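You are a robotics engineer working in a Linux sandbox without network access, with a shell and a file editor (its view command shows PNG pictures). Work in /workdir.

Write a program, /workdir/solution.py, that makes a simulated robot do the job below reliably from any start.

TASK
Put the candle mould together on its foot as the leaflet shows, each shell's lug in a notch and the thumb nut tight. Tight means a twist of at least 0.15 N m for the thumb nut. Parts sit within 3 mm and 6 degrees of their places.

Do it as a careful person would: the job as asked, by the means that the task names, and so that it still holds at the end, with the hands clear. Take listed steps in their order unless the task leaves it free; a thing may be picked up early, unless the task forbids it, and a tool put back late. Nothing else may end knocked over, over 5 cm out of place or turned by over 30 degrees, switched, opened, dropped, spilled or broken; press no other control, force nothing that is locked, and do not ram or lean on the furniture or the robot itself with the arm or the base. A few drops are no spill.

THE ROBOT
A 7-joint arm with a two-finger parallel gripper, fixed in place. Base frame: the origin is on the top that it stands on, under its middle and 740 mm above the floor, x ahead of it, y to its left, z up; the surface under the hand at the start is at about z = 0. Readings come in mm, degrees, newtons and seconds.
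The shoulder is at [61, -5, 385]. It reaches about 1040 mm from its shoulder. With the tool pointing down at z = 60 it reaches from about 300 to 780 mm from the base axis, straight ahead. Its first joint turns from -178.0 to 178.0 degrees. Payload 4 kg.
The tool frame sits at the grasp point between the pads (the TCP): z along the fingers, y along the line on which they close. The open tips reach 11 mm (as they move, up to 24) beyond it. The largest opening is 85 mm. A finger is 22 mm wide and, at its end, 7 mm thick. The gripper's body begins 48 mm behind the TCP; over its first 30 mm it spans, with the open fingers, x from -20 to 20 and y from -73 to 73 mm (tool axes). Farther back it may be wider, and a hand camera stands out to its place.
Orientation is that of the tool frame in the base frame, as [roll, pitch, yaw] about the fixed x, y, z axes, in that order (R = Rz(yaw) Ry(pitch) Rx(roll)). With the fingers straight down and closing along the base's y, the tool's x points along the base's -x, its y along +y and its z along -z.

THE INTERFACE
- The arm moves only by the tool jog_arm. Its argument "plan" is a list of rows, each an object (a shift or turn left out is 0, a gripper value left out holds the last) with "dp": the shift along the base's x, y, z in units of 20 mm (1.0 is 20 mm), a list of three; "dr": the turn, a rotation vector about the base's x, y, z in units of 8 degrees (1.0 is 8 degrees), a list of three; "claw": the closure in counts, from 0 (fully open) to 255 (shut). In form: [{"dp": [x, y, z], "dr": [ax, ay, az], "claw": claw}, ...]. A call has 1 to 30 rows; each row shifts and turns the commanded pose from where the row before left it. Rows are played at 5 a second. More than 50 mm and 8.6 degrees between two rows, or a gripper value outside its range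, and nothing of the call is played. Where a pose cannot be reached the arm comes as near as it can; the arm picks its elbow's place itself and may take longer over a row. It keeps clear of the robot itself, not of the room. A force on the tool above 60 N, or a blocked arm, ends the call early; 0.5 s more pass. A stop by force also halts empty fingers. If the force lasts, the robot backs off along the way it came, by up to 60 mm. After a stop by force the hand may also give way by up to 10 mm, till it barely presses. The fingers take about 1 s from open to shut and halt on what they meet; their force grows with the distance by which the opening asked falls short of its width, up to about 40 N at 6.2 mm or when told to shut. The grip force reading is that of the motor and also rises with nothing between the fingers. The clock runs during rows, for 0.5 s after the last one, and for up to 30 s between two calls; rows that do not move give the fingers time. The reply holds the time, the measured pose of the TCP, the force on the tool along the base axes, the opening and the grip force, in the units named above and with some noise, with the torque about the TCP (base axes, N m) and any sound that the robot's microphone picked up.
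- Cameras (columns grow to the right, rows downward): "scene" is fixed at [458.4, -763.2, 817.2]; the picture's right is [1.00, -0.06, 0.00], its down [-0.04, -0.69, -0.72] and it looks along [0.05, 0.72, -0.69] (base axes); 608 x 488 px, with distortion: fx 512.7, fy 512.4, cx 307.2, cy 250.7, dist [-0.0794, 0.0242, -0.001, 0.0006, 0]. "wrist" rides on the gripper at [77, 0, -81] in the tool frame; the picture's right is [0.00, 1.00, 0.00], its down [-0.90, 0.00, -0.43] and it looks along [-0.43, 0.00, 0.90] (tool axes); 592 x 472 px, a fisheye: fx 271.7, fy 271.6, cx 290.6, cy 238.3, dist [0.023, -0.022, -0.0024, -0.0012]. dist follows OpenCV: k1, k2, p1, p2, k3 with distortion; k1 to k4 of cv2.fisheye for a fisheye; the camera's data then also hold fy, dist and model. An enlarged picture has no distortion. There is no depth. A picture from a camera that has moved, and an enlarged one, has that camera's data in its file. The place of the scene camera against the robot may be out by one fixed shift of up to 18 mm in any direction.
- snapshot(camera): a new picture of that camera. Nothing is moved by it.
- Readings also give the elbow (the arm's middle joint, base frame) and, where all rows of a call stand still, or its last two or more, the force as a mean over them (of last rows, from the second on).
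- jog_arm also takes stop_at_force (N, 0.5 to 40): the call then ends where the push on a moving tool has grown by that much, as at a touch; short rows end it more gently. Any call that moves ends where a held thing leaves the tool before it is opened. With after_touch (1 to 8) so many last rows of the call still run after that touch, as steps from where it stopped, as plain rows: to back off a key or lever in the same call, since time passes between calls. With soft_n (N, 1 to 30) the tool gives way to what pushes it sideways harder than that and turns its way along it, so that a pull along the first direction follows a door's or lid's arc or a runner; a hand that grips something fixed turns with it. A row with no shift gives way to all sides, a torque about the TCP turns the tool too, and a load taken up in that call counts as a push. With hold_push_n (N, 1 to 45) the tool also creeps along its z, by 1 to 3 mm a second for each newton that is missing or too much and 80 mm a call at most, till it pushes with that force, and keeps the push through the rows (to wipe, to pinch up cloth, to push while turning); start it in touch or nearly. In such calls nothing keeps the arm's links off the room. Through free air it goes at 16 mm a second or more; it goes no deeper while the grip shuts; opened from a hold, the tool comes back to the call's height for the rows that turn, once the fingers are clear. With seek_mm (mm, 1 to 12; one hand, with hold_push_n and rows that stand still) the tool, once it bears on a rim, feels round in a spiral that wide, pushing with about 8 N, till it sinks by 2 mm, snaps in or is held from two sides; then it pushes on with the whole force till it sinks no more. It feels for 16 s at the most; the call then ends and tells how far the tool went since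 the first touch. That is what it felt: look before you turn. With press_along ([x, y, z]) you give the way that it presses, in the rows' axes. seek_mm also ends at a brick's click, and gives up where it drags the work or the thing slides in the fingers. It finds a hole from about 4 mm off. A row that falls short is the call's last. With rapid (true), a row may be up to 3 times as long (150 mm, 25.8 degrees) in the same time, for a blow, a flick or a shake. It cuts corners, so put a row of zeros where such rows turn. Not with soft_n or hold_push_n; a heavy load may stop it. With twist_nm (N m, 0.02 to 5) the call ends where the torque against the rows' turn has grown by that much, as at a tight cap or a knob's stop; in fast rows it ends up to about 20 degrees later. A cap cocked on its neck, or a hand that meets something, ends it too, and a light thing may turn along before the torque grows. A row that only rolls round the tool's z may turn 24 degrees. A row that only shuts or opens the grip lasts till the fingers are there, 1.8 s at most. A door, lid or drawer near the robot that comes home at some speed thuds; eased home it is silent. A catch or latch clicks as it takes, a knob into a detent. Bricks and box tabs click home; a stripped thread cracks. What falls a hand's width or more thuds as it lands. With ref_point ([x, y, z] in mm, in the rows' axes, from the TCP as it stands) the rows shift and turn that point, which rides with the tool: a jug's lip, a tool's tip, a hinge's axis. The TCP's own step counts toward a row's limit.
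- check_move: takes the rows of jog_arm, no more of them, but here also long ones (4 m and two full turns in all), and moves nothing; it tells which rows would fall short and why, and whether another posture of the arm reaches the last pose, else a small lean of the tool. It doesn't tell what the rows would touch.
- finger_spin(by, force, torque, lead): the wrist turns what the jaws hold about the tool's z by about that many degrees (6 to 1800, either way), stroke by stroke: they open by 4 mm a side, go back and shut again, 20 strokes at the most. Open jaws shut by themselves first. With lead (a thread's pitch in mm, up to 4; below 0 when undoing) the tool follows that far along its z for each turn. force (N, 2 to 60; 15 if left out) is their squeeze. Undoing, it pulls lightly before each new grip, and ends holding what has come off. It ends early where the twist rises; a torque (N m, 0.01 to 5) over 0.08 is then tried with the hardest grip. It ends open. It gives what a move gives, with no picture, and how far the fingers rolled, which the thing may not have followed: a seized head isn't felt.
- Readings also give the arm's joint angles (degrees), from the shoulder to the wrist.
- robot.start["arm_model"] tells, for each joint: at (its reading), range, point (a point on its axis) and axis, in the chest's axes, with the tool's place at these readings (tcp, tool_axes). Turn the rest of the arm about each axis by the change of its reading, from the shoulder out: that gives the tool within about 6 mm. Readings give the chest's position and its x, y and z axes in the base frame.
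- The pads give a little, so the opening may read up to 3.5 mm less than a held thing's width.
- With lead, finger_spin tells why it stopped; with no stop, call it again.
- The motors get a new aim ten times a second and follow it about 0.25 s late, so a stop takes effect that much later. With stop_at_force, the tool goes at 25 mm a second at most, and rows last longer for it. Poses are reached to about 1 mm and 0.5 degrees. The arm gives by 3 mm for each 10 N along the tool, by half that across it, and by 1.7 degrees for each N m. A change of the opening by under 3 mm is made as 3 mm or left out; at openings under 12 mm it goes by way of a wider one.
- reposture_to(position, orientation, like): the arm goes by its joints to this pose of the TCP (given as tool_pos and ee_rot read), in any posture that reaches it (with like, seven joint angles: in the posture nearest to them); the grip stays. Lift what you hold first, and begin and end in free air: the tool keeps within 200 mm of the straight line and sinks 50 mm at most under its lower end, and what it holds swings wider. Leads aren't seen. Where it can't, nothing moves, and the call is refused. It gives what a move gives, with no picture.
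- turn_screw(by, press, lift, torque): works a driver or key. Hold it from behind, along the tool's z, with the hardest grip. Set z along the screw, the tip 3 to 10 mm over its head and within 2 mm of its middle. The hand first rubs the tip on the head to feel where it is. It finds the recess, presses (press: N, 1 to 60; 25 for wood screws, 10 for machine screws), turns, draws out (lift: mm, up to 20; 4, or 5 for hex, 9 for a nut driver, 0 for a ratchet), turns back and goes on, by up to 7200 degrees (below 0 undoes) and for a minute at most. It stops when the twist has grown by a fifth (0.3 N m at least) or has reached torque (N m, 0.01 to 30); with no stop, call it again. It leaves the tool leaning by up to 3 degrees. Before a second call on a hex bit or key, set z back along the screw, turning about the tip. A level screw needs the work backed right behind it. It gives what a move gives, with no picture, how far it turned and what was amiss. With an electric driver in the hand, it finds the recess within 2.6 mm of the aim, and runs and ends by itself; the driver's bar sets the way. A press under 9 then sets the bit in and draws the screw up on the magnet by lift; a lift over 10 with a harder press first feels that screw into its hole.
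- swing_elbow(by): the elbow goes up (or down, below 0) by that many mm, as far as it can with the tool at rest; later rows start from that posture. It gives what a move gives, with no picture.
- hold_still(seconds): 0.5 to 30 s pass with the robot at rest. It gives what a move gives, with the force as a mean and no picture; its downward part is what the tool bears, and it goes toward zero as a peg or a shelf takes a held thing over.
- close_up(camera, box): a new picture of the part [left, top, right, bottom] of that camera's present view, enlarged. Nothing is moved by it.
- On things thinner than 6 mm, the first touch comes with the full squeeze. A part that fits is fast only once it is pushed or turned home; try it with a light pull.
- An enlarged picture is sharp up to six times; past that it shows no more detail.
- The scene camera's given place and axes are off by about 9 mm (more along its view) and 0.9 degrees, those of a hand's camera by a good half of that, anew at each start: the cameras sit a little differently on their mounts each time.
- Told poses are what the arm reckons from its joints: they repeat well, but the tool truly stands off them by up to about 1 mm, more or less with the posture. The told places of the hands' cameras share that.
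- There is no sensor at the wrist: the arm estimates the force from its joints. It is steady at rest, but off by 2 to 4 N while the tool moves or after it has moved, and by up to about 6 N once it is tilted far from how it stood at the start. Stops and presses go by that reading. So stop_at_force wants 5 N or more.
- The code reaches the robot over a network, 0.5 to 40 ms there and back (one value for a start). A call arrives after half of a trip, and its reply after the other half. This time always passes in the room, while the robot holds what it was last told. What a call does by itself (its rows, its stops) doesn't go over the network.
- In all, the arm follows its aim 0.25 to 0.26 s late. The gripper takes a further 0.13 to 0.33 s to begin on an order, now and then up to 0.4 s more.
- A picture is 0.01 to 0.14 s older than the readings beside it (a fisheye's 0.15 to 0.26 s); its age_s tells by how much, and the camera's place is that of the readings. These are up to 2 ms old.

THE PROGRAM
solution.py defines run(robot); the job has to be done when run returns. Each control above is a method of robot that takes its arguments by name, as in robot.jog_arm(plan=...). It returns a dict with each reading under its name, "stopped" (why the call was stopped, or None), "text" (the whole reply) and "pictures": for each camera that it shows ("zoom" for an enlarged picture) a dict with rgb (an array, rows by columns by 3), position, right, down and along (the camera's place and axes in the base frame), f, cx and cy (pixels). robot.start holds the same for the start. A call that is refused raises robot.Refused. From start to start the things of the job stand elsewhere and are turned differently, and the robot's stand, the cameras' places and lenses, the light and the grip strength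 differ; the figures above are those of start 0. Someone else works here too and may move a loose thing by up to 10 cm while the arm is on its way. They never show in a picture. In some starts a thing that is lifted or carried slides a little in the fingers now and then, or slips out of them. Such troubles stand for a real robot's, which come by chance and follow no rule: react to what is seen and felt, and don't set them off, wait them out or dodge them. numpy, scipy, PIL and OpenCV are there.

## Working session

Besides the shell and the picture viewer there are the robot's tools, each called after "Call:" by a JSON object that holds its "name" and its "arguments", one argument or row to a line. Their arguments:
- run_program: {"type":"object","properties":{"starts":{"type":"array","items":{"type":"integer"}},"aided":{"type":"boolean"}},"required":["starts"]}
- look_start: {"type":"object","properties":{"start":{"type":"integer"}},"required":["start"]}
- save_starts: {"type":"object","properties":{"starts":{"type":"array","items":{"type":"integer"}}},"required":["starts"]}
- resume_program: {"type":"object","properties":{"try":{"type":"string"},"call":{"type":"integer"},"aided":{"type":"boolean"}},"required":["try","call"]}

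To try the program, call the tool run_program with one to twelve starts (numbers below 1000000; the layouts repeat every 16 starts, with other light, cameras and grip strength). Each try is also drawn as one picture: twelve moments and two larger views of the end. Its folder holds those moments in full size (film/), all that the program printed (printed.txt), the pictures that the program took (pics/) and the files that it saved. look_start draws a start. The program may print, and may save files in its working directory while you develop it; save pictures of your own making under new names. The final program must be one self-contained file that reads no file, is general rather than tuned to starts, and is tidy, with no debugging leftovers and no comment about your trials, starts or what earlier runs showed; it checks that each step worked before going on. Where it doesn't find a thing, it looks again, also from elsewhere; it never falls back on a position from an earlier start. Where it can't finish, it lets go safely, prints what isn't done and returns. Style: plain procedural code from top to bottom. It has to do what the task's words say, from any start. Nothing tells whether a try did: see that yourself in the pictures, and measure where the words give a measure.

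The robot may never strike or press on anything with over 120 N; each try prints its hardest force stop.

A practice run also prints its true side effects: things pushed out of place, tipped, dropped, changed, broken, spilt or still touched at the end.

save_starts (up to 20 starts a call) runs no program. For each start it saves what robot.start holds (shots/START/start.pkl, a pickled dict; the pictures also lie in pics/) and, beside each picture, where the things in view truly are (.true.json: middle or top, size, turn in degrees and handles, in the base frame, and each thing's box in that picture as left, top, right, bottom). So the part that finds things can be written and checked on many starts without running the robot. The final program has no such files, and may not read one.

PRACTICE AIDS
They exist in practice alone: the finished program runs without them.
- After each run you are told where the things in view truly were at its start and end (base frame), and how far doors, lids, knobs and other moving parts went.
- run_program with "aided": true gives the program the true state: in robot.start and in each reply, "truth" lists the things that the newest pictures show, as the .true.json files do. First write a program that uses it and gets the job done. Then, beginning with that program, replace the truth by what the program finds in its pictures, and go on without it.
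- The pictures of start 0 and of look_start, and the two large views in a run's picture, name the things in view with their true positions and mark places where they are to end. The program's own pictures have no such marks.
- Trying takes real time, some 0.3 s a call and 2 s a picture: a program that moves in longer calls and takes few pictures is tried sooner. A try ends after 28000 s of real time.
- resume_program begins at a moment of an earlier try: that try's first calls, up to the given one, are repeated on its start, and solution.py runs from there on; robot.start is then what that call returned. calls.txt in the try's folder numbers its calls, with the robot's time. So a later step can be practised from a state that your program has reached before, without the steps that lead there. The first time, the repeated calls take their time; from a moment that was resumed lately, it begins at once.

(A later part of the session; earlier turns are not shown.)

Call:
{"name": "run_program", "arguments": {
  "starts": [0,2,3,4,5,6,7,8,10,11,12,15]
}}

```text
start 0: the program ran to its end; ended at 1231 s after 767 calls; force stops 0; side effects: none; picture: runs/013_start0/film.png
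truly, at the start (base frame, mm): mould foot middle [378.0, 9.0, 81.0], turned 61.0 degrees; seal plug middle [368.0, 202.0, 14.0], turned -144.0 degrees; mould shell middle [229.0, 328.0, 55.0], turned 169.0 degrees; mould shell middle [169.0, 101.0, 60.0], turned -162.0 degrees; wide blue band middle [759.0, -311.0, 7.0], turned -65.0 degrees; narrow yellow band middle [626.0, -166.0, 12.0], turned -45.0 degrees; pouring collar middle [626.0, -307.0, 16.0], turned -45.0 degrees; wick bar middle [555.0, -237.0, 10.0], turned -45.0 degrees; thumb nut middle [324.0, 247.0, 8.0], turned 138.0 degrees; mould parts tray middle [626.0, -237.0, 5.0], turned -45.0 degrees; candle mould leaflet middle [638.0, 137.0, 133.0], turned -46.0 degrees
truly, at the end (base frame, mm): mould foot middle [374.0, 15.0, 81.0], turned 59.0 degrees; mould shell middle [382.0, 28.0, 72.0], turned 58.0 degrees; mould shell middle [366.0, 3.0, 72.0], turned -122.0 degrees; wide blue band middle [374.0, 16.0, 63.0], turned -96.0 degrees; narrow yellow band middle [375.0, 15.0, 99.0], turned -2.0 degrees; pouring collar middle [374.0, 15.0, 131.0], turned 44.0 degrees; wick bar middle [375.0, 15.0, 146.0], turned 58.0 degrees; thumb nut middle [375.0, 15.0, 162.0], turned 48.0 degrees; candle mould leaflet middle [638.0, 137.0, 133.0], turned -46.0 degrees; mould parts tray middle [626.0, -237.0, 5.0], turned -45.0 degrees; shell tray middle [225.0, 156.0, 7.0], turned -44.0 degrees
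done 1230.6

start 2: the program ran to its end; ended at 978 s after 544 calls; force stops 0; side effects: none; picture: runs/013_start2/film.png
truly, at the start (base frame, mm): mould foot middle [327.0, 29.0, 81.0], turned 133.0 degrees; seal plug middle [585.0, 232.0, 19.0], turned -95.0 degrees; mould shell middle [457.0, 52.0, 55.0], turned -41.0 degrees; mould shell middle [697.0, 210.0, 55.0], turned 59.0 degrees; wide blue band middle [57.0, -351.0, 7.0], turned -42.0 degrees; narrow yellow band middle [318.0, -216.0, 7.0], turned 101.0 degrees; pouring collar middle [163.0, -322.0, 16.0], turned -91.0 degrees; wick bar middle [-2.0, -292.0, 5.0], turned 24.0 degrees; thumb nut middle [578.0, 317.0, 8.0], turned 120.0 degrees; shell tray middle [548.0, 159.0, 7.0], turned -135.0 degrees; candle mould leaflet middle [615.0, -163.0, 133.0], turned -134.0 degrees
truly, at the end (base frame, mm): mould foot middle [244.0, -33.0, 81.0], turned 136.0 degrees; seal plug middle [244.0, -33.0, 28.0], turned -62.0 degrees; mould shell middle [442.0, 333.0, 13.0], turned -60.0 degrees; mould shell middle [233.0, -23.0, 72.0], turned 136.0 degrees; wide blue band middle [57.0, -351.0, 7.0], turned -42.0 degrees; narrow yellow band middle [319.0, -217.0, 7.0], turned 98.0 degrees; pouring collar middle [163.0, -322.0, 16.0], turned -91.0 degrees; wick bar middle [-2.0, -292.0, 5.0], turned 24.0 degrees; thumb nut middle [578.0, 317.0, 8.0], turned 120.0 degrees; shell tray middle [548.0, 159.0, 7.0], turned -135.0 degrees; pink daisy t-shirt middle [749.0, 331.0, 32.0], its own corners (two of the hem, then the upper outer ends) [[696.0, 271.0, 1.0], [741.0, 328.0, 1.0], [853.0, 296.0, 1.0], [656.0, 346.0, 1.0]], the middle of its top edge [824.0, 374.0, 5.0], 21%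 lying open
The second shell is not in the fingers.
FAILED second shell

start 3: the program ran to its end; ended at 1448 s after 904 calls; force stops 0; side effects: none; picture: runs/013_start3/film.png
truly, at the start (base frame, mm): mould foot middle [322.0, 211.0, 81.0], turned 153.0 degrees; seal plug middle [230.0, 407.0, 19.0], turned 167.0 degrees; mould shell middle [143.0, 323.0, 55.0], turned -35.0 degrees; mould shell middle [403.0, 469.0, 55.0], turned 128.0 degrees; wide blue band middle [322.0, -159.0, 12.0], turned -92.0 degrees; narrow yellow band middle [326.0, -59.0, 12.0], turned -92.0 degrees; pouring collar middle [226.0, -247.0, 11.0], turned -164.0 degrees; wick bar middle [226.0, -55.0, 10.0], turned -92.0 degrees; thumb nut middle [345.0, 550.0, 9.0], turned -100.0 degrees; candle mould leaflet middle [536.0, 136.0, 133.0], turned -90.0 degrees; shell tray middle [289.0, 433.0, 7.0], turned -88.0 degrees
truly, at the end (base frame, mm): mould foot middle [317.0, 192.0, 81.0], turned 156.0 degrees; mould shell middle [331.0, 186.0, 72.0], turned -23.0 degrees; mould shell middle [303.0, 198.0, 72.0], turned 157.0 degrees; wide blue band middle [317.0, 192.0, 63.0], turned -10.0 degrees; narrow yellow band middle [317.0, 192.0, 99.0], turned -71.0 degrees; pouring collar middle [317.0, 192.0, 131.0], turned -97.0 degrees; wick bar middle [317.0, 193.0, 146.0], turned -24.0 degrees; thumb nut middle [317.0, 192.0, 162.0], turned -69.0 degrees; shell tray middle [289.0, 433.0, 7.0], turned -88.0 degrees; candle mould leaflet middle [536.0, 136.0, 133.0], turned -90.0 degrees; mould parts tray middle [274.0, -107.0, 5.0], turned -92.0 degrees
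The plug was not where it had been seen.
done 1447.8

start 4: the program ran to its end; ended at 2579 s after 1682 calls; force stops 0; side effects: none; picture: runs/013_start4/film.png
truly, at the start (base frame, mm): mould foot middle [413.0, 5.0, 81.0], turned -53.0 degrees; seal plug middle [521.0, 215.0, 19.0], turned 175.0 degrees; mould shell middle [623.0, 225.0, 60.0], turned -39.0 degrees; mould shell middle [580.0, 280.0, 60.0], turned 110.0 degrees; wide blue band middle [162.0, -258.0, 12.0], turned -147.0 degrees; narrow yellow band middle [159.0, -416.0, 7.0], turned 1.0 degrees; pouring collar middle [27.0, -311.0, 11.0], turned 178.0 degrees; wick bar middle [86.0, -357.0, 5.0], turned 44.0 degrees; thumb nut middle [646.0, 75.0, 8.0], turned -148.0 degrees; shell tray middle [564.0, 190.0, 7.0], turned -132.0 degrees; pink daisy t-shirt middle [749.0, 331.0, 32.0], its own corners (two of the hem, then the upper outer ends) [[696.0, 271.0, 1.0], [741.0, 328.0, 1.0], [853.0, 296.0, 1.0], [656.0, 346.0, 1.0]], the middle of its top edge [824.0, 374.0, 5.0], 21% lying open
truly, at the end (base frame, mm): mould foot middle [388.0, 28.0, 81.0], turned -69.0 degrees; mould shell middle [394.0, 15.0, 72.0], turned -68.0 degrees; mould shell middle [383.0, 43.0, 72.0], turned 112.0 degrees; wide blue band middle [388.0, 29.0, 63.0], turned -66.0 degrees; narrow yellow band middle [389.0, 28.0, 99.0], turned 112.0 degrees; pouring collar middle [389.0, 28.0, 131.0], turned 153.0 degrees; wick bar middle [388.0, 28.0, 146.0], turned 111.0 degrees; thumb nut middle [388.0, 28.0, 162.0], turned -174.0 degrees; candle mould leaflet middle [474.0, -279.0, 133.0], turned -143.0 degrees; mould parts tray middle [176.0, -189.0, 5.0], turned -147.0 degrees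; shell tray middle [564.0, 190.0, 7.0], turned -132.0 degrees
done 2579.4

start 5: the program ran to its end; ended at 2131 s after 1324 calls; force stops 0; side effects: none; picture: runs/013_start5/film.png
truly, at the start (base frame, mm): mould foot middle [288.0, -84.0, 81.0], turned -142.0 degrees; seal plug middle [442.0, 194.0, 19.0], turned -135.0 degrees; mould shell middle [566.0, 193.0, 55.0], turned 61.0 degrees; mould shell middle [466.0, 127.0, 60.0], turned 116.0 degrees; wide blue band middle [41.0, -345.0, 12.0], turned -130.0 degrees; narrow yellow band middle [235.0, -255.0, 7.0], turned 140.0 degrees; pouring collar middle [11.0, -439.0, 11.0], turned -11.0 degrees; wick bar middle [29.0, -204.0, 10.0], turned -130.0 degrees; thumb nut middle [321.0, 47.0, 8.0], turned -175.0 degrees; candle mould leaflet middle [412.0, -293.0, 133.0], turned -137.0 degrees
truly, at the end (base frame, mm): mould foot middle [292.0, -67.0, 81.0], turned -140.0 degrees; mould shell middle [281.0, -77.0, 72.0], turned -138.0 degrees; mould shell middle [304.0, -57.0, 72.0], turned 42.0 degrees; wide blue band middle [293.0, -66.0, 63.0], turned -60.0 degrees; narrow yellow band middle [293.0, -67.0, 99.0], turned -150.0 degrees; pouring collar middle [293.0, -67.0, 131.0], turned -46.0 degrees; wick bar middle [293.0, -67.0, 146.0], turned 41.0 degrees; thumb nut middle [292.0, -67.0, 162.0], turned 147.0 degrees; shell tray middle [442.0, 124.0, 7.0], turned -135.0 degrees; candle mould leaflet middle [412.0, -293.0, 133.0], turned -137.0 degrees; pink daisy t-shirt middle [643.0, 295.0, 32.0], its own corners (two of the hem, then the upper outer ends) [[590.0, 236.0, 1.0], [635.0, 293.0, 1.0], [747.0, 260.0, 1.0], [550.0, 311.0, 1.0]], the middle of its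 top edge [718.0, 339.0, 5.0], 21% lying open
The plug was not where it had been seen.
The plug was not where it had been seen.
The plug was not where it had been seen.
done 2131.2

start 6: the program ran to its end; ended at 2380 s after 1024 calls; force stops 0; side effects: mould shell1 on the floor; picture: runs/013_start6/film.png
truly, at the start (base frame, mm): mould foot middle [328.0, -95.0, 81.0], turned -117.0 degrees; seal plug middle [378.0, 76.0, 14.0], turned 122.0 degrees; mould shell middle [688.0, 139.0, 55.0], turned 23.0 degrees; mould shell middle [583.0, 13.0, 55.0], turned -171.0 degrees; wide blue band middle [8.0, -365.0, 7.0], turned -46.0 degrees; narrow yellow band middle [187.0, -281.0, 12.0], turned -135.0 degrees; pouring collar middle [45.0, -280.0, 16.0], turned -135.0 degrees; wick bar middle [116.0, -210.0, 10.0], turned -135.0 degrees; thumb nut middle [549.0, 262.0, 8.0], turned -177.0 degrees; candle mould leaflet middle [493.0, -265.0, 133.0], turned -132.0 degrees; mould parts tray middle [116.0, -281.0, 5.0], turned -135.0 degrees
truly, at the end (base frame, mm): mould foot middle [326.0, -97.0, 81.0], turned -115.0 degrees; mould shell middle [333.0, -83.0, 72.0], turned 64.0 degrees; wide blue band middle [8.0, -365.0, 7.0], turned -46.0 degrees; narrow yellow band middle [187.0, -281.0, 12.0], turned -135.0 degrees; pouring collar middle [45.0, -280.0, 16.0], turned -135.0 degrees; wick bar middle [116.0, -210.0, 10.0], turned -135.0 degrees; thumb nut middle [549.0, 262.0, 8.0], turned -177.0 degrees; mould parts tray middle [116.0, -281.0, 5.0], turned -135.0 degrees
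The plug was not where it had been seen.
The second shell is not in the fingers.
The second shell is not in the fingers.
The second shell was not where it had been seen.
FAILED second shell

start 7: the program ran to its end; ended at 2643 s after 1682 calls; force stops 0; side effects: none; picture: runs/013_start7/film.png
truly, at the start (base frame, mm): mould foot middle [280.0, 188.0, 81.0], turned 35.0 degrees; seal plug middle [359.0, 411.0, 14.0], turned -17.0 degrees; mould shell middle [254.0, 402.0, 60.0], turned 74.0 degrees; mould shell middle [90.0, 270.0, 55.0], turned 177.0 degrees; wide blue band middle [254.0, -297.0, 7.0], turned -88.0 degrees; narrow yellow band middle [355.0, -58.0, 7.0], turned -77.0 degrees; pouring collar middle [175.0, -210.0, 16.0], turned -90.0 degrees; wick bar middle [175.0, -110.0, 10.0], turned -90.0 degrees; thumb nut middle [161.0, 487.0, 13.0], turned -135.0 degrees; candle mould leaflet middle [495.0, 120.0, 133.0], turned -90.0 degrees; shell tray middle [225.0, 400.0, 7.0], turned -90.0 degrees
truly, at the end (base frame, mm): mould foot middle [354.0, 108.0, 81.0], turned 37.0 degrees; seal plug middle [519.0, -340.0, 14.0], turned -24.0 degrees; mould shell middle [254.0, 402.0, 60.0], turned 74.0 degrees; mould shell middle [90.0, 270.0, 55.0], turned 177.0 degrees; wide blue band middle [254.0, -297.0, 7.0], turned -88.0 degrees; narrow yellow band middle [355.0, -58.0, 7.0], turned -77.0 degrees; pouring collar middle [175.0, -210.0, 16.0], turned -90.0 degrees; wick bar middle [175.0, -110.0, 10.0], turned -90.0 degrees; thumb nut middle [161.0, 487.0, 13.0], turned -135.0 degrees; mould parts tray middle [225.0, -160.0, 5.0], turned -90.0 degrees
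FAILED plug

start 8: the program ran to its end; ended at 796 s after 436 calls; force stops 2, the hardest at 158 N; side effects: mould leaflet on the floor; picture: runs/013_start8/film.png
truly, at the start (base frame, mm): mould foot middle [548.0, 199.0, 81.0], turned 97.0 degrees; seal plug middle [684.0, 283.0, 19.0], turned -31.0 degrees; mould shell middle [626.0, 330.0, 60.0], turned 12.0 degrees; mould shell middle [797.0, 224.0, 55.0], turned -57.0 degrees; wide blue band middle [329.0, -131.0, 12.0], turned -135.0 degrees; narrow yellow band middle [400.0, -60.0, 12.0], turned -135.0 degrees; pouring collar middle [259.0, -201.0, 11.0], turned 180.0 degrees; wick bar middle [329.0, 11.0, 10.0], turned -135.0 degrees; thumb nut middle [737.0, 328.0, 13.0], turned -39.0 degrees; candle mould leaflet middle [683.0, -61.0, 133.0], turned -131.0 degrees; shell tray middle [725.0, 336.0, 7.0], turned -135.0 degrees
truly, at the end (base frame, mm): mould foot middle [389.0, -224.0, 81.0], turned -78.0 degrees; seal plug middle [389.0, -224.0, 41.0], turned 145.0 degrees; mould shell middle [627.0, 330.0, 60.0], turned 12.0 degrees; mould shell middle [839.0, 142.0, 13.0], turned -172.0 degrees; wide blue band middle [253.0, -122.0, 12.0], turned -140.0 degrees; narrow yellow band middle [329.0, -58.0, 12.0], turned -141.0 degrees; pouring collar middle [155.0, -236.0, 11.0], turned -164.0 degrees; wick bar middle [263.0, 17.0, 10.0], turned -142.0 degrees; thumb nut middle [737.0, 328.0, 13.0], turned -39.0 degrees; mould parts tray middle [248.0, -54.0, 5.0], turned -142.0 degrees
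The plug is not in the fingers.
The plug was not where it had been seen.
FAILED plug

start 10: the program ran to its end; ended at 700 s after 422 calls; force stops 0; side effects: none; picture: runs/013_start10/film.png
truly, at the start (base frame, mm): mould foot middle [324.0, -77.0, 81.0], turned -167.0 degrees; seal plug middle [580.0, 132.0, 19.0], turned -69.0 degrees; mould shell middle [554.0, -17.0, 55.0], turned -40.0 degrees; mould shell middle [502.0, 28.0, 55.0], turned -20.0 degrees; wide blue band middle [21.0, -388.0, 7.0], turned 143.0 degrees; narrow yellow band middle [187.0, -272.0, 12.0], turned -135.0 degrees; pouring collar middle [105.0, -449.0, 11.0], turned 20.0 degrees; wick bar middle [-25.0, -337.0, 5.0], turned 46.0 degrees; thumb nut middle [512.0, 182.0, 13.0], turned -2.0 degrees; candle mould leaflet middle [442.0, -304.0, 133.0], turned -126.0 degrees; mould parts tray middle [117.0, -272.0, 5.0], turned -135.0 degrees
truly, at the end (base frame, mm): mould foot middle [324.0, -78.0, 81.0], turned -167.0 degrees; mould shell middle [310.0, -81.0, 72.0], turned -168.0 degrees; mould shell middle [339.0, -75.0, 72.0], turned 12.0 degrees; wide blue band middle [324.0, -77.0, 63.0], turned -159.0 degrees; narrow yellow band middle [325.0, -78.0, 99.0], turned -122.0 degrees; pouring collar middle [325.0, -78.0, 131.0], turned 48.0 degrees; wick bar middle [325.0, -77.0, 146.0], turned -167.0 degrees; thumb nut middle [324.0, -78.0, 162.0], turned -62.0 degrees; candle mould leaflet middle [442.0, -304.0, 133.0], turned -126.0 degrees; shell tray middle [556.0, 149.0, 7.0], turned -136.0 degrees; mould parts tray middle [117.0, -272.0, 5.0], turned -135.0 degrees
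done 700.0

start 11: the program ran to its end; ended at 1092 s after 639 calls; force stops 0; side effects: none; picture: runs/013_start11/film.png
truly, at the start (base frame, mm): mould foot middle [312.0, -44.0, 81.0], turned -31.0 degrees; seal plug middle [385.0, 133.0, 14.0], turned -168.0 degrees; mould shell middle [534.0, 318.0, 60.0], turned 7.0 degrees; mould shell middle [714.0, 86.0, 13.0], turned 118.0 degrees; wide blue band middle [117.0, -272.0, 12.0], turned -135.0 degrees; narrow yellow band middle [187.0, -202.0, 12.0], turned -135.0 degrees; pouring collar middle [10.0, -307.0, 11.0], turned -24.0 degrees; wick bar middle [117.0, -131.0, 10.0], turned -135.0 degrees; thumb nut middle [495.0, 184.0, 13.0], turned 152.0 degrees; candle mould leaflet middle [499.0, -215.0, 133.0], turned -133.0 degrees
truly, at the end (base frame, mm): mould foot middle [309.0, -42.0, 81.0], turned -33.0 degrees; mould shell middle [322.0, -51.0, 72.0], turned -33.0 degrees; mould shell middle [297.0, -34.0, 72.0], turned 147.0 degrees; wide blue band middle [309.0, -42.0, 63.0], turned -64.0 degrees; narrow yellow band middle [309.0, -43.0, 99.0], turned -138.0 degrees; pouring collar middle [310.0, -42.0, 131.0], turned 17.0 degrees; wick bar middle [310.0, -42.0, 146.0], turned -33.0 degrees; thumb nut middle [309.0, -42.0, 162.0], turned 120.0 degrees; candle mould leaflet middle [499.0, -215.0, 133.0], turned -133.0 degrees; mould parts tray middle [117.0, -202.0, 5.0], turned -135.0 degrees; shell tray middle [538.0, 226.0, 7.0], turned -133.0 degrees
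done 1091.9

start 12: the program ran to its end; ended at 826 s after 491 calls; force stops 0; side effects: none; picture: runs/013_start12/film.png
truly, at the start (base frame, mm): mould foot middle [388.0, -42.0, 81.0], turned 48.0 degrees; seal plug middle [621.0, 69.0, 14.0], turned -71.0 degrees; mould shell middle [394.0, 115.0, 55.0], turned 17.0 degrees; mould shell middle [558.0, -14.0, 55.0], turned 79.0 degrees; wide blue band middle [255.0, -322.0, 7.0], turned -100.0 degrees; narrow yellow band middle [223.0, -237.0, 12.0], turned -135.0 degrees; pouring collar middle [19.0, -315.0, 11.0], turned 45.0 degrees; wick bar middle [152.0, -166.0, 10.0], turned -135.0 degrees; thumb nut middle [449.0, 75.0, 8.0], turned -32.0 degrees; candle mould leaflet middle [556.0, -235.0, 133.0], turned -135.0 degrees; shell tray middle [532.0, 215.0, 7.0], turned -128.0 degrees
truly, at the end (base frame, mm): mould foot middle [386.0, -42.0, 81.0], turned 47.0 degrees; seal plug middle [333.0, 212.0, 14.0], turned -86.0 degrees; mould shell middle [394.0, 115.0, 55.0], turned 17.0 degrees; mould shell middle [558.0, -14.0, 55.0], turned 79.0 degrees; wide blue band middle [255.0, -322.0, 7.0], turned -100.0 degrees; narrow yellow band middle [223.0, -237.0, 12.0], turned -135.0 degrees; pouring collar middle [19.0, -315.0, 11.0], turned 45.0 degrees; wick bar middle [152.0, -166.0, 10.0], turned -135.0 degrees; thumb nut middle [449.0, 75.0, 8.0], turned -32.0 degrees; shell tray middle [532.0, 215.0, 7.0], turned -128.0 degrees; pink daisy t-shirt middle [749.0, 331.0, 32.0], its own corners (two of the hem, then the upper outer ends) [[696.0, 271.0, 1.0], [741.0, 328.0, 1.0], [853.0, 296.0, 1.0], [656.0, 346.0, 1.0]], the middle of its top edge [824.0, 374.0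, 5.0], 21% lying open
The plug is not in the fingers.
FAILED plug

start 15: the program ran to its end; ended at 920 s after 551 calls; force stops 0; side effects: none; picture: runs/013_start15/film.png
truly, at the start (base frame, mm): mould foot middle [441.0, -114.0, 81.0], turned 34.0 degrees; seal plug middle [148.0, 174.0, 19.0], turned -21.0 degrees; mould shell middle [363.0, 110.0, 55.0], turned 58.0 degrees; mould shell middle [256.0, 165.0, 60.0], turned -88.0 degrees; wide blue band middle [697.0, -237.0, 12.0], turned -45.0 degrees; narrow yellow band middle [740.0, -164.0, 7.0], turned 139.0 degrees; pouring collar middle [735.0, -339.0, 11.0], turned -13.0 degrees; wick bar middle [555.0, -237.0, 10.0], turned -45.0 degrees; thumb nut middle [259.0, 310.0, 8.0], turned -118.0 degrees; candle mould leaflet middle [564.0, 187.0, 133.0], turned -38.0 degrees; shell tray middle [230.0, 159.0, 7.0], turned -45.0 degrees
truly, at the end (base frame, mm): mould foot middle [439.0, -114.0, 81.0], turned 33.0 degrees; mould shell middle [452.0, -106.0, 72.0], turned 34.0 degrees; mould shell middle [427.0, -122.0, 72.0], turned -146.0 degrees; wide blue band middle [439.0, -114.0, 63.0], turned 3.0 degrees; narrow yellow band middle [438.0, -114.0, 99.0], turned 173.0 degrees; pouring collar middle [438.0, -114.0, 131.0], turned 50.0 degrees; wick bar middle [439.0, -114.0, 146.0], turned 33.0 degrees; thumb nut middle [439.0, -114.0, 162.0], turned 66.0 degrees; candle mould leaflet middle [564.0, 187.0, 133.0], turned -38.0 degrees; mould parts tray middle [626.0, -237.0, 5.0], turned -45.0 degrees; shell tray middle [230.0, 159.0, 7.0], turned -45.0 degrees
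The plug was not where it had been seen.
done 919.7
```

```bash
cd /workdir && awk '/saved found/{f=1} f' runs/013_start10/trace.txt | cut -c1-230 | head -90
```

```text
[203 c104 cpu67] saved found
[203 c104 cpu69] plan plug None 7.15 45 38.8 [44.6, 52.43, 0.0, 103.82, -111.61, -49.51, 31.94] [38.21, 37.41, 0.0, 114.66, -154.45, -69.32, 16.64]
[216 c109 cpu69] part plug [0.91] 0.91 [-0.05, -0.82, 0.43] [579.08, 131.29, 5.28] 135.0
[218 c111 cpu70] part plug [0.81] 0.91 [0.19, -0.08, -0.39] [579.27, 131.2, 4.89] 135.01
[222 c113 cpu70]   feel [0.27, 0.68, 0.48] [1.3, -0.3, 2.7] None
[224 c114 cpu70] gripped 34.8 26.9 [2.1, -0.3, 2.9]
[227 c117 cpu70] in hand plug 0.8 [0.53, -0.76, 0.21] [-0.03, 0.0, 0.01] w 34.8 27.0
[235 c123 cpu71] foot [0.66] [-0.47, -0.22, 1.01] 13.16 tip [323.24, -77.47, 163.28]
[237 c125 cpu71] in hand plug 0.79 [0.07, 0.01, -0.15] [-0.09, -0.2, 0.1] w 34.8 26.6
[238 c126 cpu71]   feel [-0.27, -0.17, -0.35] [0.6, -1.6, -1.4] None
[240 c127 cpu71]   feel [0.23, -0.17, 0.25] [1.7, -1.2, -1.4] None
[246 c132 cpu71]   feel [-0.04, -0.35, -0.05] [3.0, -1.4, -0.1] None
[252 c133 cpu71]   feel [0.69, -0.64, 0.65] [2.4, -0.9, -0.2] None
[254 c134 cpu71] STOPPED jog_arm stopped in row 10: the force on the tool changed by as much as was asked; the commanded pose now lies on the row's line, as far along as the tool got
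[257 c136 cpu71]   feel [-0.18, -0.12, 4.75] [2.3, 0.0, 6.8] None
[261 c139 cpu71] in hand plug 0.87 [0.39, 0.01, -0.95] [0.02, 0.13, 0.17] w 38.9 28.4
[266 c144 cpu72] foot [0.65] [0.14, -0.33, 0.07] 13.16 tip [323.3, -77.72, 163.35]
[269 c146 cpu72] in hand plug 0.84 [0.01, 0.01, -0.03] [-0.0, -0.05, -0.04] w 38.9 28.6
[270 c147 cpu72]   feel [-0.48, 0.42, 0.24] [1.6, 0.2, 1.1] None
[271 c148 cpu72]   feel [0.23, 0.03, -0.16] [2.3, -0.5, 1.9] None
[278 c153 cpu72]   feel [-0.06, 0.45, 0.24] [0.8, -2.9, 1.9] None
[283 c154 cpu72]   feel [0.22, 0.21, 0.34] [1.9, -3.1, 1.6] None
[286 c155 cpu72]   feel [0.35, 0.24, 1.54] [0.8, -1.7, 4.8] None
[295 c159 cpu72] STOPPED jog_arm stopped in row 16: the force on the tool changed by as much as was asked; the commanded pose now lies on the row's line, as far along as the tool got
[296 c160 cpu72] STOPPED jog_arm stopped in row 7: the force on the tool changed by as much as was asked; the commanded pose now lies on the row's line, as far along as the tool got
[296 c160 cpu72]   feel [0.7, 0.54, 10.8] [3.9, -0.3, 3.5] stopped in row 7: the force on the tool changed by as much as was asked; the commanded pose now lies on the row's line, as far along as the tool got
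[316 c169 cpu73] CHECK plug [0.83, 0.82, 0.82, 0.79] [-0.02, 0.05, -0.53] lean 0.35 yaw -0.0
[316 c169 cpu73] saved plug
[316 c169 cpu77] plan first shell None 3.64 -15 45.9 [-0.29, 44.48, 0.0, 89.62, -5.87, 60.2, -16.41] [-16.68, 16.89, 0.0, 112.68, 8.36, 63.84, 25.25]
[327 c175 cpu77] part first shell [0.73] 0.73 [0.24, 0.18, 0.55] [487.67, 33.31, 0.73] -20.64
[329 c177 cpu78] part first shell [0.65] 0.74 [0.11, -0.18, 0.17] [487.77, 33.13, 0.9] -20.64
[333 c179 cpu78]   feel [0.44, -0.28, 0.0] [1.9, -1.6, 0.6] None
[335 c180 cpu78] gripped 46.0 28.6 [1.7, -2.4, -0.3]
[338 c183 cpu78] in hand first shell 0.69 [0.6, 0.32, -0.02] [0.26, -0.52, 1.04] w 46.0 28.3
[345 c189 cpu78] foot [0.64] [0.73, 0.31, -0.07] 13.19 tip [323.92, -77.68, 163.28]
[347 c191 cpu79] in hand first shell 0.66 [-0.02, -0.04, 0.09] [-0.07, 0.07, -0.22] w 46.0 28.4
[353 c192 cpu79]   feel [-0.41, 0.26, -1.32] [2.3, -1.5, -1.1] None
[353 c193 cpu79] in hand first shell 0.7 [0.03, -0.07, 0.03] [-0.07, 0.03, -0.27] w 46.0 27.8
[354 c194 cpu79]   feel [0.08, -0.24, 0.58] [2.5, -2.4, -1.2] None
[360 c199 cpu79]   feel [0.06, -0.26, 0.18] [2.7, 0.0, 0.4] None
[363 c200 cpu79]   feel [0.27, -0.12, 0.28] [0.6, -0.5, 1.6] None
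[371 c206 cpu79] CHECK first shell [0.65, 0.65, 0.65, 0.36] [0.24, -0.18, 0.04] lean 0.06 yaw 0.53
[371 c206 cpu79] saved first_shell
[371 c206 cpu80] plan second shell None 10.87 12 45.9 [4.41, 36.29, 0.0, 107.69, 17.78, 28.63, -59.9] [25.89, 19.48, 35.0, 111.66, -7.37, 63.71, -154.26]
[380 c211 cpu81] part second shell [0.81] 0.81 [-0.16, -0.23, 0.83] [541.37, -7.46, 0.91] -40.19
[382 c213 cpu81] part second shell [0.77] 0.76 [0.04, 0.08, 0.02] [541.41, -7.39, 0.93] -40.14
[386 c215 cpu81]   feel [-0.25, -0.12, 0.04] [2.5, -0.4, 0.7] None
[388 c216 cpu81] gripped 44.9 28.2 [2.9, -1.3, 0.9]
[390 c219 cpu81] in hand second shell 0.69 [0.98, 0.37, 0.24] [-0.14, 0.24, 0.1] w 44.9 28.2
[399 c224 cpu81] foot [0.71] [-0.78, 0.18, 1.0] 13.17 tip [323.21, -77.49, 164.28]
[401 c226 cpu82] in hand second shell 0.68 [-0.07, -0.13, 0.02] [0.09, -0.01, -0.35] w 44.9 27.8
[408 c227 cpu82]   feel [-0.01, 0.63, -1.41] [0.4, -1.1, -0.3] None
[408 c228 cpu82] in hand second shell 0.68 [0.01, 0.03, -0.11] [-0.02, -0.01, 0.12] w 44.9 27.5
[409 c229 cpu82]   feel [0.37, -0.41, 0.64] [1.5, -1.4, -0.3] None
[415 c234 cpu82]   feel [-0.28, -0.08, 0.05] [4.4, -0.9, -0.2] None
[417 c235 cpu82]   feel [0.24, -0.13, 0.65] [3.4, -1.5, 0.4] None
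[431 c241 cpu83] CHECK second shell [0.66, 0.66, 0.39, 0.19] [0.03, 0.17, -1.48] lean 0.33 yaw -0.16
[431 c241 cpu83] saved second_shell
[431 c241 cpu84] plan blue band None 6.78 45 60.4 [-55.56, 49.07, 0.0, 118.3, -120.01, -50.33, 15.56] [38.29, 37.14, 0.0, 114.67, -154.49, -69.58, 16.82]
[450 c249 cpu85] part blue band [0.86] 0.86 [-0.35, 0.24, 1.83] [19.52, -387.88, 0.9] 14.97
[452 c251 cpu85] part blue band [0.86] 0.92 [0.07, -0.02, -0.05] [19.59, -387.9, 0.85] 14.98
[456 c253 cpu85]   feel [-0.0, 0.47, 0.45] [3.2, -1.1, -1.2] None
[458 c254 cpu85] gripped 60.0 28.2 [3.2, -1.2, -1.0]
[461 c257 cpu85] in hand blue band 0.87 [-0.18, 0.48, 0.47] [0.02, -0.26, 0.11] w 60.0 28.7
[472 c264 cpu86] foot [0.58] [0.05, -0.67, -1.38] 13.32 tip [323.23, -77.91, 162.89]
[475 c266 cpu86] in hand blue band 0.83 [0.02, -0.0, -0.04] [-0.02, 0.05, -0.13] w 59.5 28.8
[477 c267 cpu86]   feel [-0.46, 0.19, 0.84] [3.9, -0.5, 0.9] None
[477 c268 cpu86] in hand blue band 0.83 [0.0, 0.0, 0.01] [-0.02, 0.1, -0.14] w 59.5 28.2
[479 c269 cpu86]   feel [0.04, -0.18, 0.1] [3.6, -0.8, 0.8] None
[485 c274 cpu86]   feel [-0.15, -0.16, 0.1] [1.4, -2.4, -0.9] None
[488 c275 cpu86]   feel [-0.09, -0.5, 0.1] [3.0, -1.7, -0.3] None
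[491 c276 cpu86]   feel [-0.48, 0.63, 0.7] [2.0, -1.8, 2.9] None
[507 c284 cpu87] CHECK blue band [0.84, 0.83, 0.83, 0.25] [1.24, -0.14, 0.41] lean 0.46 yaw 0.0
[507 c284 cpu87] saved blue_band
[507 c284 cpu90] plan yellow band None 5.34 -25 56.0 [-43.65, 40.48, 0.0, 116.5, 24.62, 44.4, 22.67] [-11.85, 25.86, 0.0, 102.87, 10.83, 74.49, 20.09]
[517 c290 cpu90] part yellow band [0.87] 0.87 [0.01, 0.14, 0.6] [186.55, -272.13, 4.96] 179.97
[520 c292 cpu90] part yellow band [0.86] 0.91 [0.1, 0.09, 0.16] [186.65, -272.04, 5.12] 179.99
[523 c294 cpu90]   feel [-0.18, -0.46, -0.33] [1.5, -1.1, -0.7] None
[525 c295 cpu90] gripped 55.9 28.6 [1.4, -1.0, -0.7]
[529 c298 cpu90] in hand yellow band 0.84 [0.04, 0.47, 0.4] [0.02, -0.2, -0.08] w 55.9 29.2
[534 c303 cpu91] foot [0.54] [0.36, 0.59, -0.23] 13.21 tip [323.82, -77.54, 162.66]
[537 c305 cpu91] in hand yellow band 0.8 [0.13, -0.03, -0.21] [0.03, 0.07, -0.11] w 55.9 28.8
[540 c306 cpu91]   feel [0.46, 0.2, -0.03] [5.4, -0.8, 0.7] None
[540 c307 cpu91] in hand yellow band 0.8 [0.02, 0.0, -0.06] [-0.01, 0.07, 0.02] w 55.9 29.4
[541 c308 cpu91]   feel [0.31, -0.22, -0.23] [4.7, -1.0, 1.7] None
[547 c313 cpu91]   feel [0.04, 0.18, -0.03] [3.9, -1.0, 1.6] None
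[549 c314 cpu91]   feel [0.37, 0.18, 0.27] [3.9, -0.4, 0.7] None
[552 c315 cpu91]   feel [0.31, -0.02, 0.57] [2.3, -1.0, 0.5] None
[558 c321 cpu92] CHECK yellow band [0.85, 0.85, 0.85, 0.28] [-0.14, 0.11, 0.36] lean 0.3 yaw -0.0
[558 c321 cpu92] saved yellow_band
```

```bash
cd /workdir && awk '/saved found/{f=1} f' runs/013_start8/trace.txt | cut -c1-260 | grep -v "inspect\|spots" | head -60
```

```text
[222 c111 cpu64] saved found
[222 c111 cpu66] plan plug None 7.73 45 38.8 [1.05, 65.96, 0.0, 64.09, 126.97, -62.29, -59.84] [-11.88, 53.92, 0.0, 73.62, 136.53, -75.89, -50.5]
[238 c117 cpu67] part plug [0.92] 0.92 [0.55, 0.34, 0.8] [685.23, 284.02, 5.69] -90.04
[240 c119 cpu67] part plug [0.78] 0.87 [0.11, -0.26, 0.81] [685.34, 283.76, 6.49] -90.05
[244 c121 cpu67]   feel [0.69, 0.24, 0.5] [-2.6, -1.3, 1.8] None
[246 c122 cpu67] gripped 35.3 21.8 [-2.5, -1.1, 1.5]
[249 c125 cpu67] in hand plug 0.85 [-4.29, 0.79, 3.5] [0.2, -0.69, -0.36] w 35.3 22.1
[254 c130 cpu68] foot [0.67] [0.2, 0.59, 1.08] 97.51 tip [549.12, 199.9, 163.26]
[257 c132 cpu68] in hand plug 0.78 [0.39, -0.01, -0.78] [0.0, -2.02, 0.04] w 34.6 21.3
[258 c133 cpu68]   feel [0.48, -0.46, -0.07] [-1.3, -1.2, 0.6] None
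[259 c134 cpu68]   feel [-0.82, 0.44, 0.03] [-1.5, -1.4, 0.2] None
[266 c139 cpu68]   feel [-0.31, 0.33, -0.07] [-1.5, -1.7, 0.6] None
[272 c140 cpu68]   feel [0.07, 0.77, -0.07] [-1.7, -2.2, 0.9] None
[274 c141 cpu68] STOPPED jog_arm stopped in row 9: the force on the tool changed by as much as was asked; the commanded pose now lies on the row's line, as far along as the tool got
[277 c143 cpu68] STOPPED jog_arm stopped in row 5: the force on the tool changed by as much as was asked; the commanded pose now lies on the row's line, as far along as the tool got
[277 c143 cpu68]   feel [0.28, -0.44, 7.73] [-1.6, -1.1, 1.1] stopped in row 5: the force on the tool changed by as much as was asked; the commanded pose now lies on the row's line, as far along as the tool got
[282 c147 cpu68] in hand plug 0.81 [-0.38, -0.01, 0.05] [-0.01, -0.21, 0.01] w 38.0 22.7
[288 c153 cpu69] foot [0.63] [-1.38, -1.35, -0.18] 98.76 tip [547.72, 198.47, 163.08]
[291 c155 cpu69] in hand plug 0.86 [-3.69, -0.01, 1.97] [-0.0, -1.32, 0.08] w 38.0 22.7
[292 c156 cpu69]   feel [-0.38, -0.71, 0.13] [-1.1, -0.8, 0.9] None
[293 c157 cpu69]   feel [0.03, 0.99, 0.13] [-1.4, -0.2, 1.1] None
[300 c162 cpu69]   feel [0.33, 0.08, -0.07] [-1.1, -0.9, 1.7] None
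[306 c163 cpu69]   feel [0.3, -0.34, 0.73] [-1.5, -2.0, 1.3] None
[308 c164 cpu69] STOPPED jog_arm stopped in row 9: the force on the tool changed by as much as was asked; the commanded pose now lies on the row's line, as far along as the tool got
[311 c166 cpu69] STOPPED jog_arm stopped in row 6: the force on the tool changed by as much as was asked; the commanded pose now lies on the row's line, as far along as the tool got
[311 c166 cpu69]   feel [-0.09, -0.16, 8.13] [-1.2, -0.9, 1.1] stopped in row 6: the force on the tool changed by as much as was asked; the commanded pose now lies on the row's line, as far along as the tool got
[316 c170 cpu69] in hand plug 0.86 [-1.27, -0.22, -0.17] [0.18, -0.18, 1.84] w 38.0 22.9
[322 c176 cpu70] foot [0.65] [-2.41, -1.54, 0.94] 98.44 tip [545.24, 197.04, 164.02]
[325 c178 cpu70] in hand plug 0.86 [-0.02, 0.0, 0.03] [-0.0, 0.02, 0.05] w 38.0 22.9
[326 c179 cpu70]   feel [-0.25, 0.38, 0.42] [-1.1, -1.5, 0.5] None
[327 c180 cpu70]   feel [-0.15, -0.82, -0.18] [-1.2, -1.4, 0.6] None
[334 c185 cpu70]   feel [-0.25, -0.52, -0.98] [-1.0, -0.2, 1.0] None
[340 c186 cpu70]   feel [-0.34, 0.84, 1.12] [-0.1, 2.1, 2.2] None
[342 c187 cpu70] STOPPED jog_arm stopped in row 9: the force on the tool changed by as much as was asked; the commanded pose now lies on the row's line, as far along as the tool got
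[345 c189 cpu70] STOPPED jog_arm stopped in row 4: the force on the tool changed by as much as was asked; the commanded pose now lies on the row's line, as far along as the tool got
[345 c189 cpu70]   feel [-0.04, 0.74, 7.92] [0.2, 1.7, 1.8] stopped in row 4: the force on the tool changed by as much as was asked; the commanded pose now lies on the row's line, as far along as the tool got
[349 c192 cpu70] in hand plug 0.84 [0.13, -0.01, 0.21] [0.0, 0.85, 0.1] w 38.0 23.0
[355 c198 cpu71] foot [0.66] [-1.78, -1.54, -0.96] 99.38 tip [543.54, 195.48, 163.06]
[358 c200 cpu71] in hand plug 0.83 [0.02, 0.0, -0.02] [-0.0, 0.02, 0.07] w 38.0 22.9
[359 c201 cpu71]   feel [-0.19, -0.34, -0.04] [-1.4, -1.6, 0.5] None
[360 c202 cpu71]   feel [-0.09, -0.25, 0.46] [-1.4, -0.8, -0.1] None
[366 c207 cpu71] STOPPED jog_arm stopped in row 6: the force on the tool changed by as much as was asked; the commanded pose now lies on the row's line, as far along as the tool got
[369 c209 cpu71]   feel [0.42, 0.05, 0.06] [-1.8, -1.9, 0.9] None
[375 c210 cpu71]   feel [-0.7, -0.5, 0.86] [-3.9, -1.4, 1.8] None
[376 c211 cpu71] STOPPED jog_arm stopped in row 4: the force on the tool changed by as much as was asked; the commanded pose now lies on the row's line, as far along as the tool got
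[376 c211 cpu71]   feel [-0.89, -0.6, 16.76] [-3.0, -1.4, 2.1] stopped in row 4: the force on the tool changed by as much as was asked; the commanded pose now lies on the row's line, as far along as the tool got
[379 c213 cpu71] STOPPED jog_arm stopped in row 3: the held thing left the tool; the commanded pose is now the measured one
[382 c215 cpu71] LOST 5.0 20.6 [543.99, 195.68, 171.45]
[390 c219 cpu72] STOPPED reposture_to the arm was blocked; the commanded pose is now the measured one
[390 c219 cpu72] refused it found no way there; nothing moved [13.0, 52.0, -2.0, 82.0, 85.0, -12.0, -56.0] [13.0, 52.0, -2.0, 82.0, 85.0, -12.0, -56.0] [15.0, 46.0, -1.0, 78.0, 47.0, 23.0, -54.0]
[393 c221 cpu72] STOPPED reposture_to the arm was blocked; the commanded pose is now the measured one
[412 c230 cpu77] STOPPED reposture_to the held thing left the tool; the commanded pose is now the measured one
[466 c261 cpu86] STOPPED reposture_to the force on the tool passed its limit at 63 N (the readings are from after the stop); the commanded pose is now the measured one
[523 c295 cpu95] plan plug 99.5 18.57 165 45.98 [-44.96, 39.38, -35.0, 134.08, -72.45, -24.87, -83.84] [80.01, 84.2, 35.0, 44.41, -3.49, 114.76, -144.4]
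[543 c303 cpu95] part plug [0.12, 0.14] 0.14 [-4.74, 2.29, -0.02] [441.86, -149.0, 33.15] -179.72
[543 c303 cpu96] refused it found no way there; nothing moved [-42.0, 38.0, -32.0, 134.0, -72.0, -23.0, -85.0] [-42.0, 38.0, -32.0, 134.0, -72.0, -23.0, -85.0] [-22.0, 25.0, 0.0, 104.0, -5.0, 51.0, -94.0]
[776 c425 cpu137] STOPPED reposture_to the force on the tool passed its limit at 158 N (the readings are from after the stop); the commanded pose is now the measured one
[782 c426 cpu137] TEXT ['heard: thud, thud']
[796 c434 cpu147] saved failed
```

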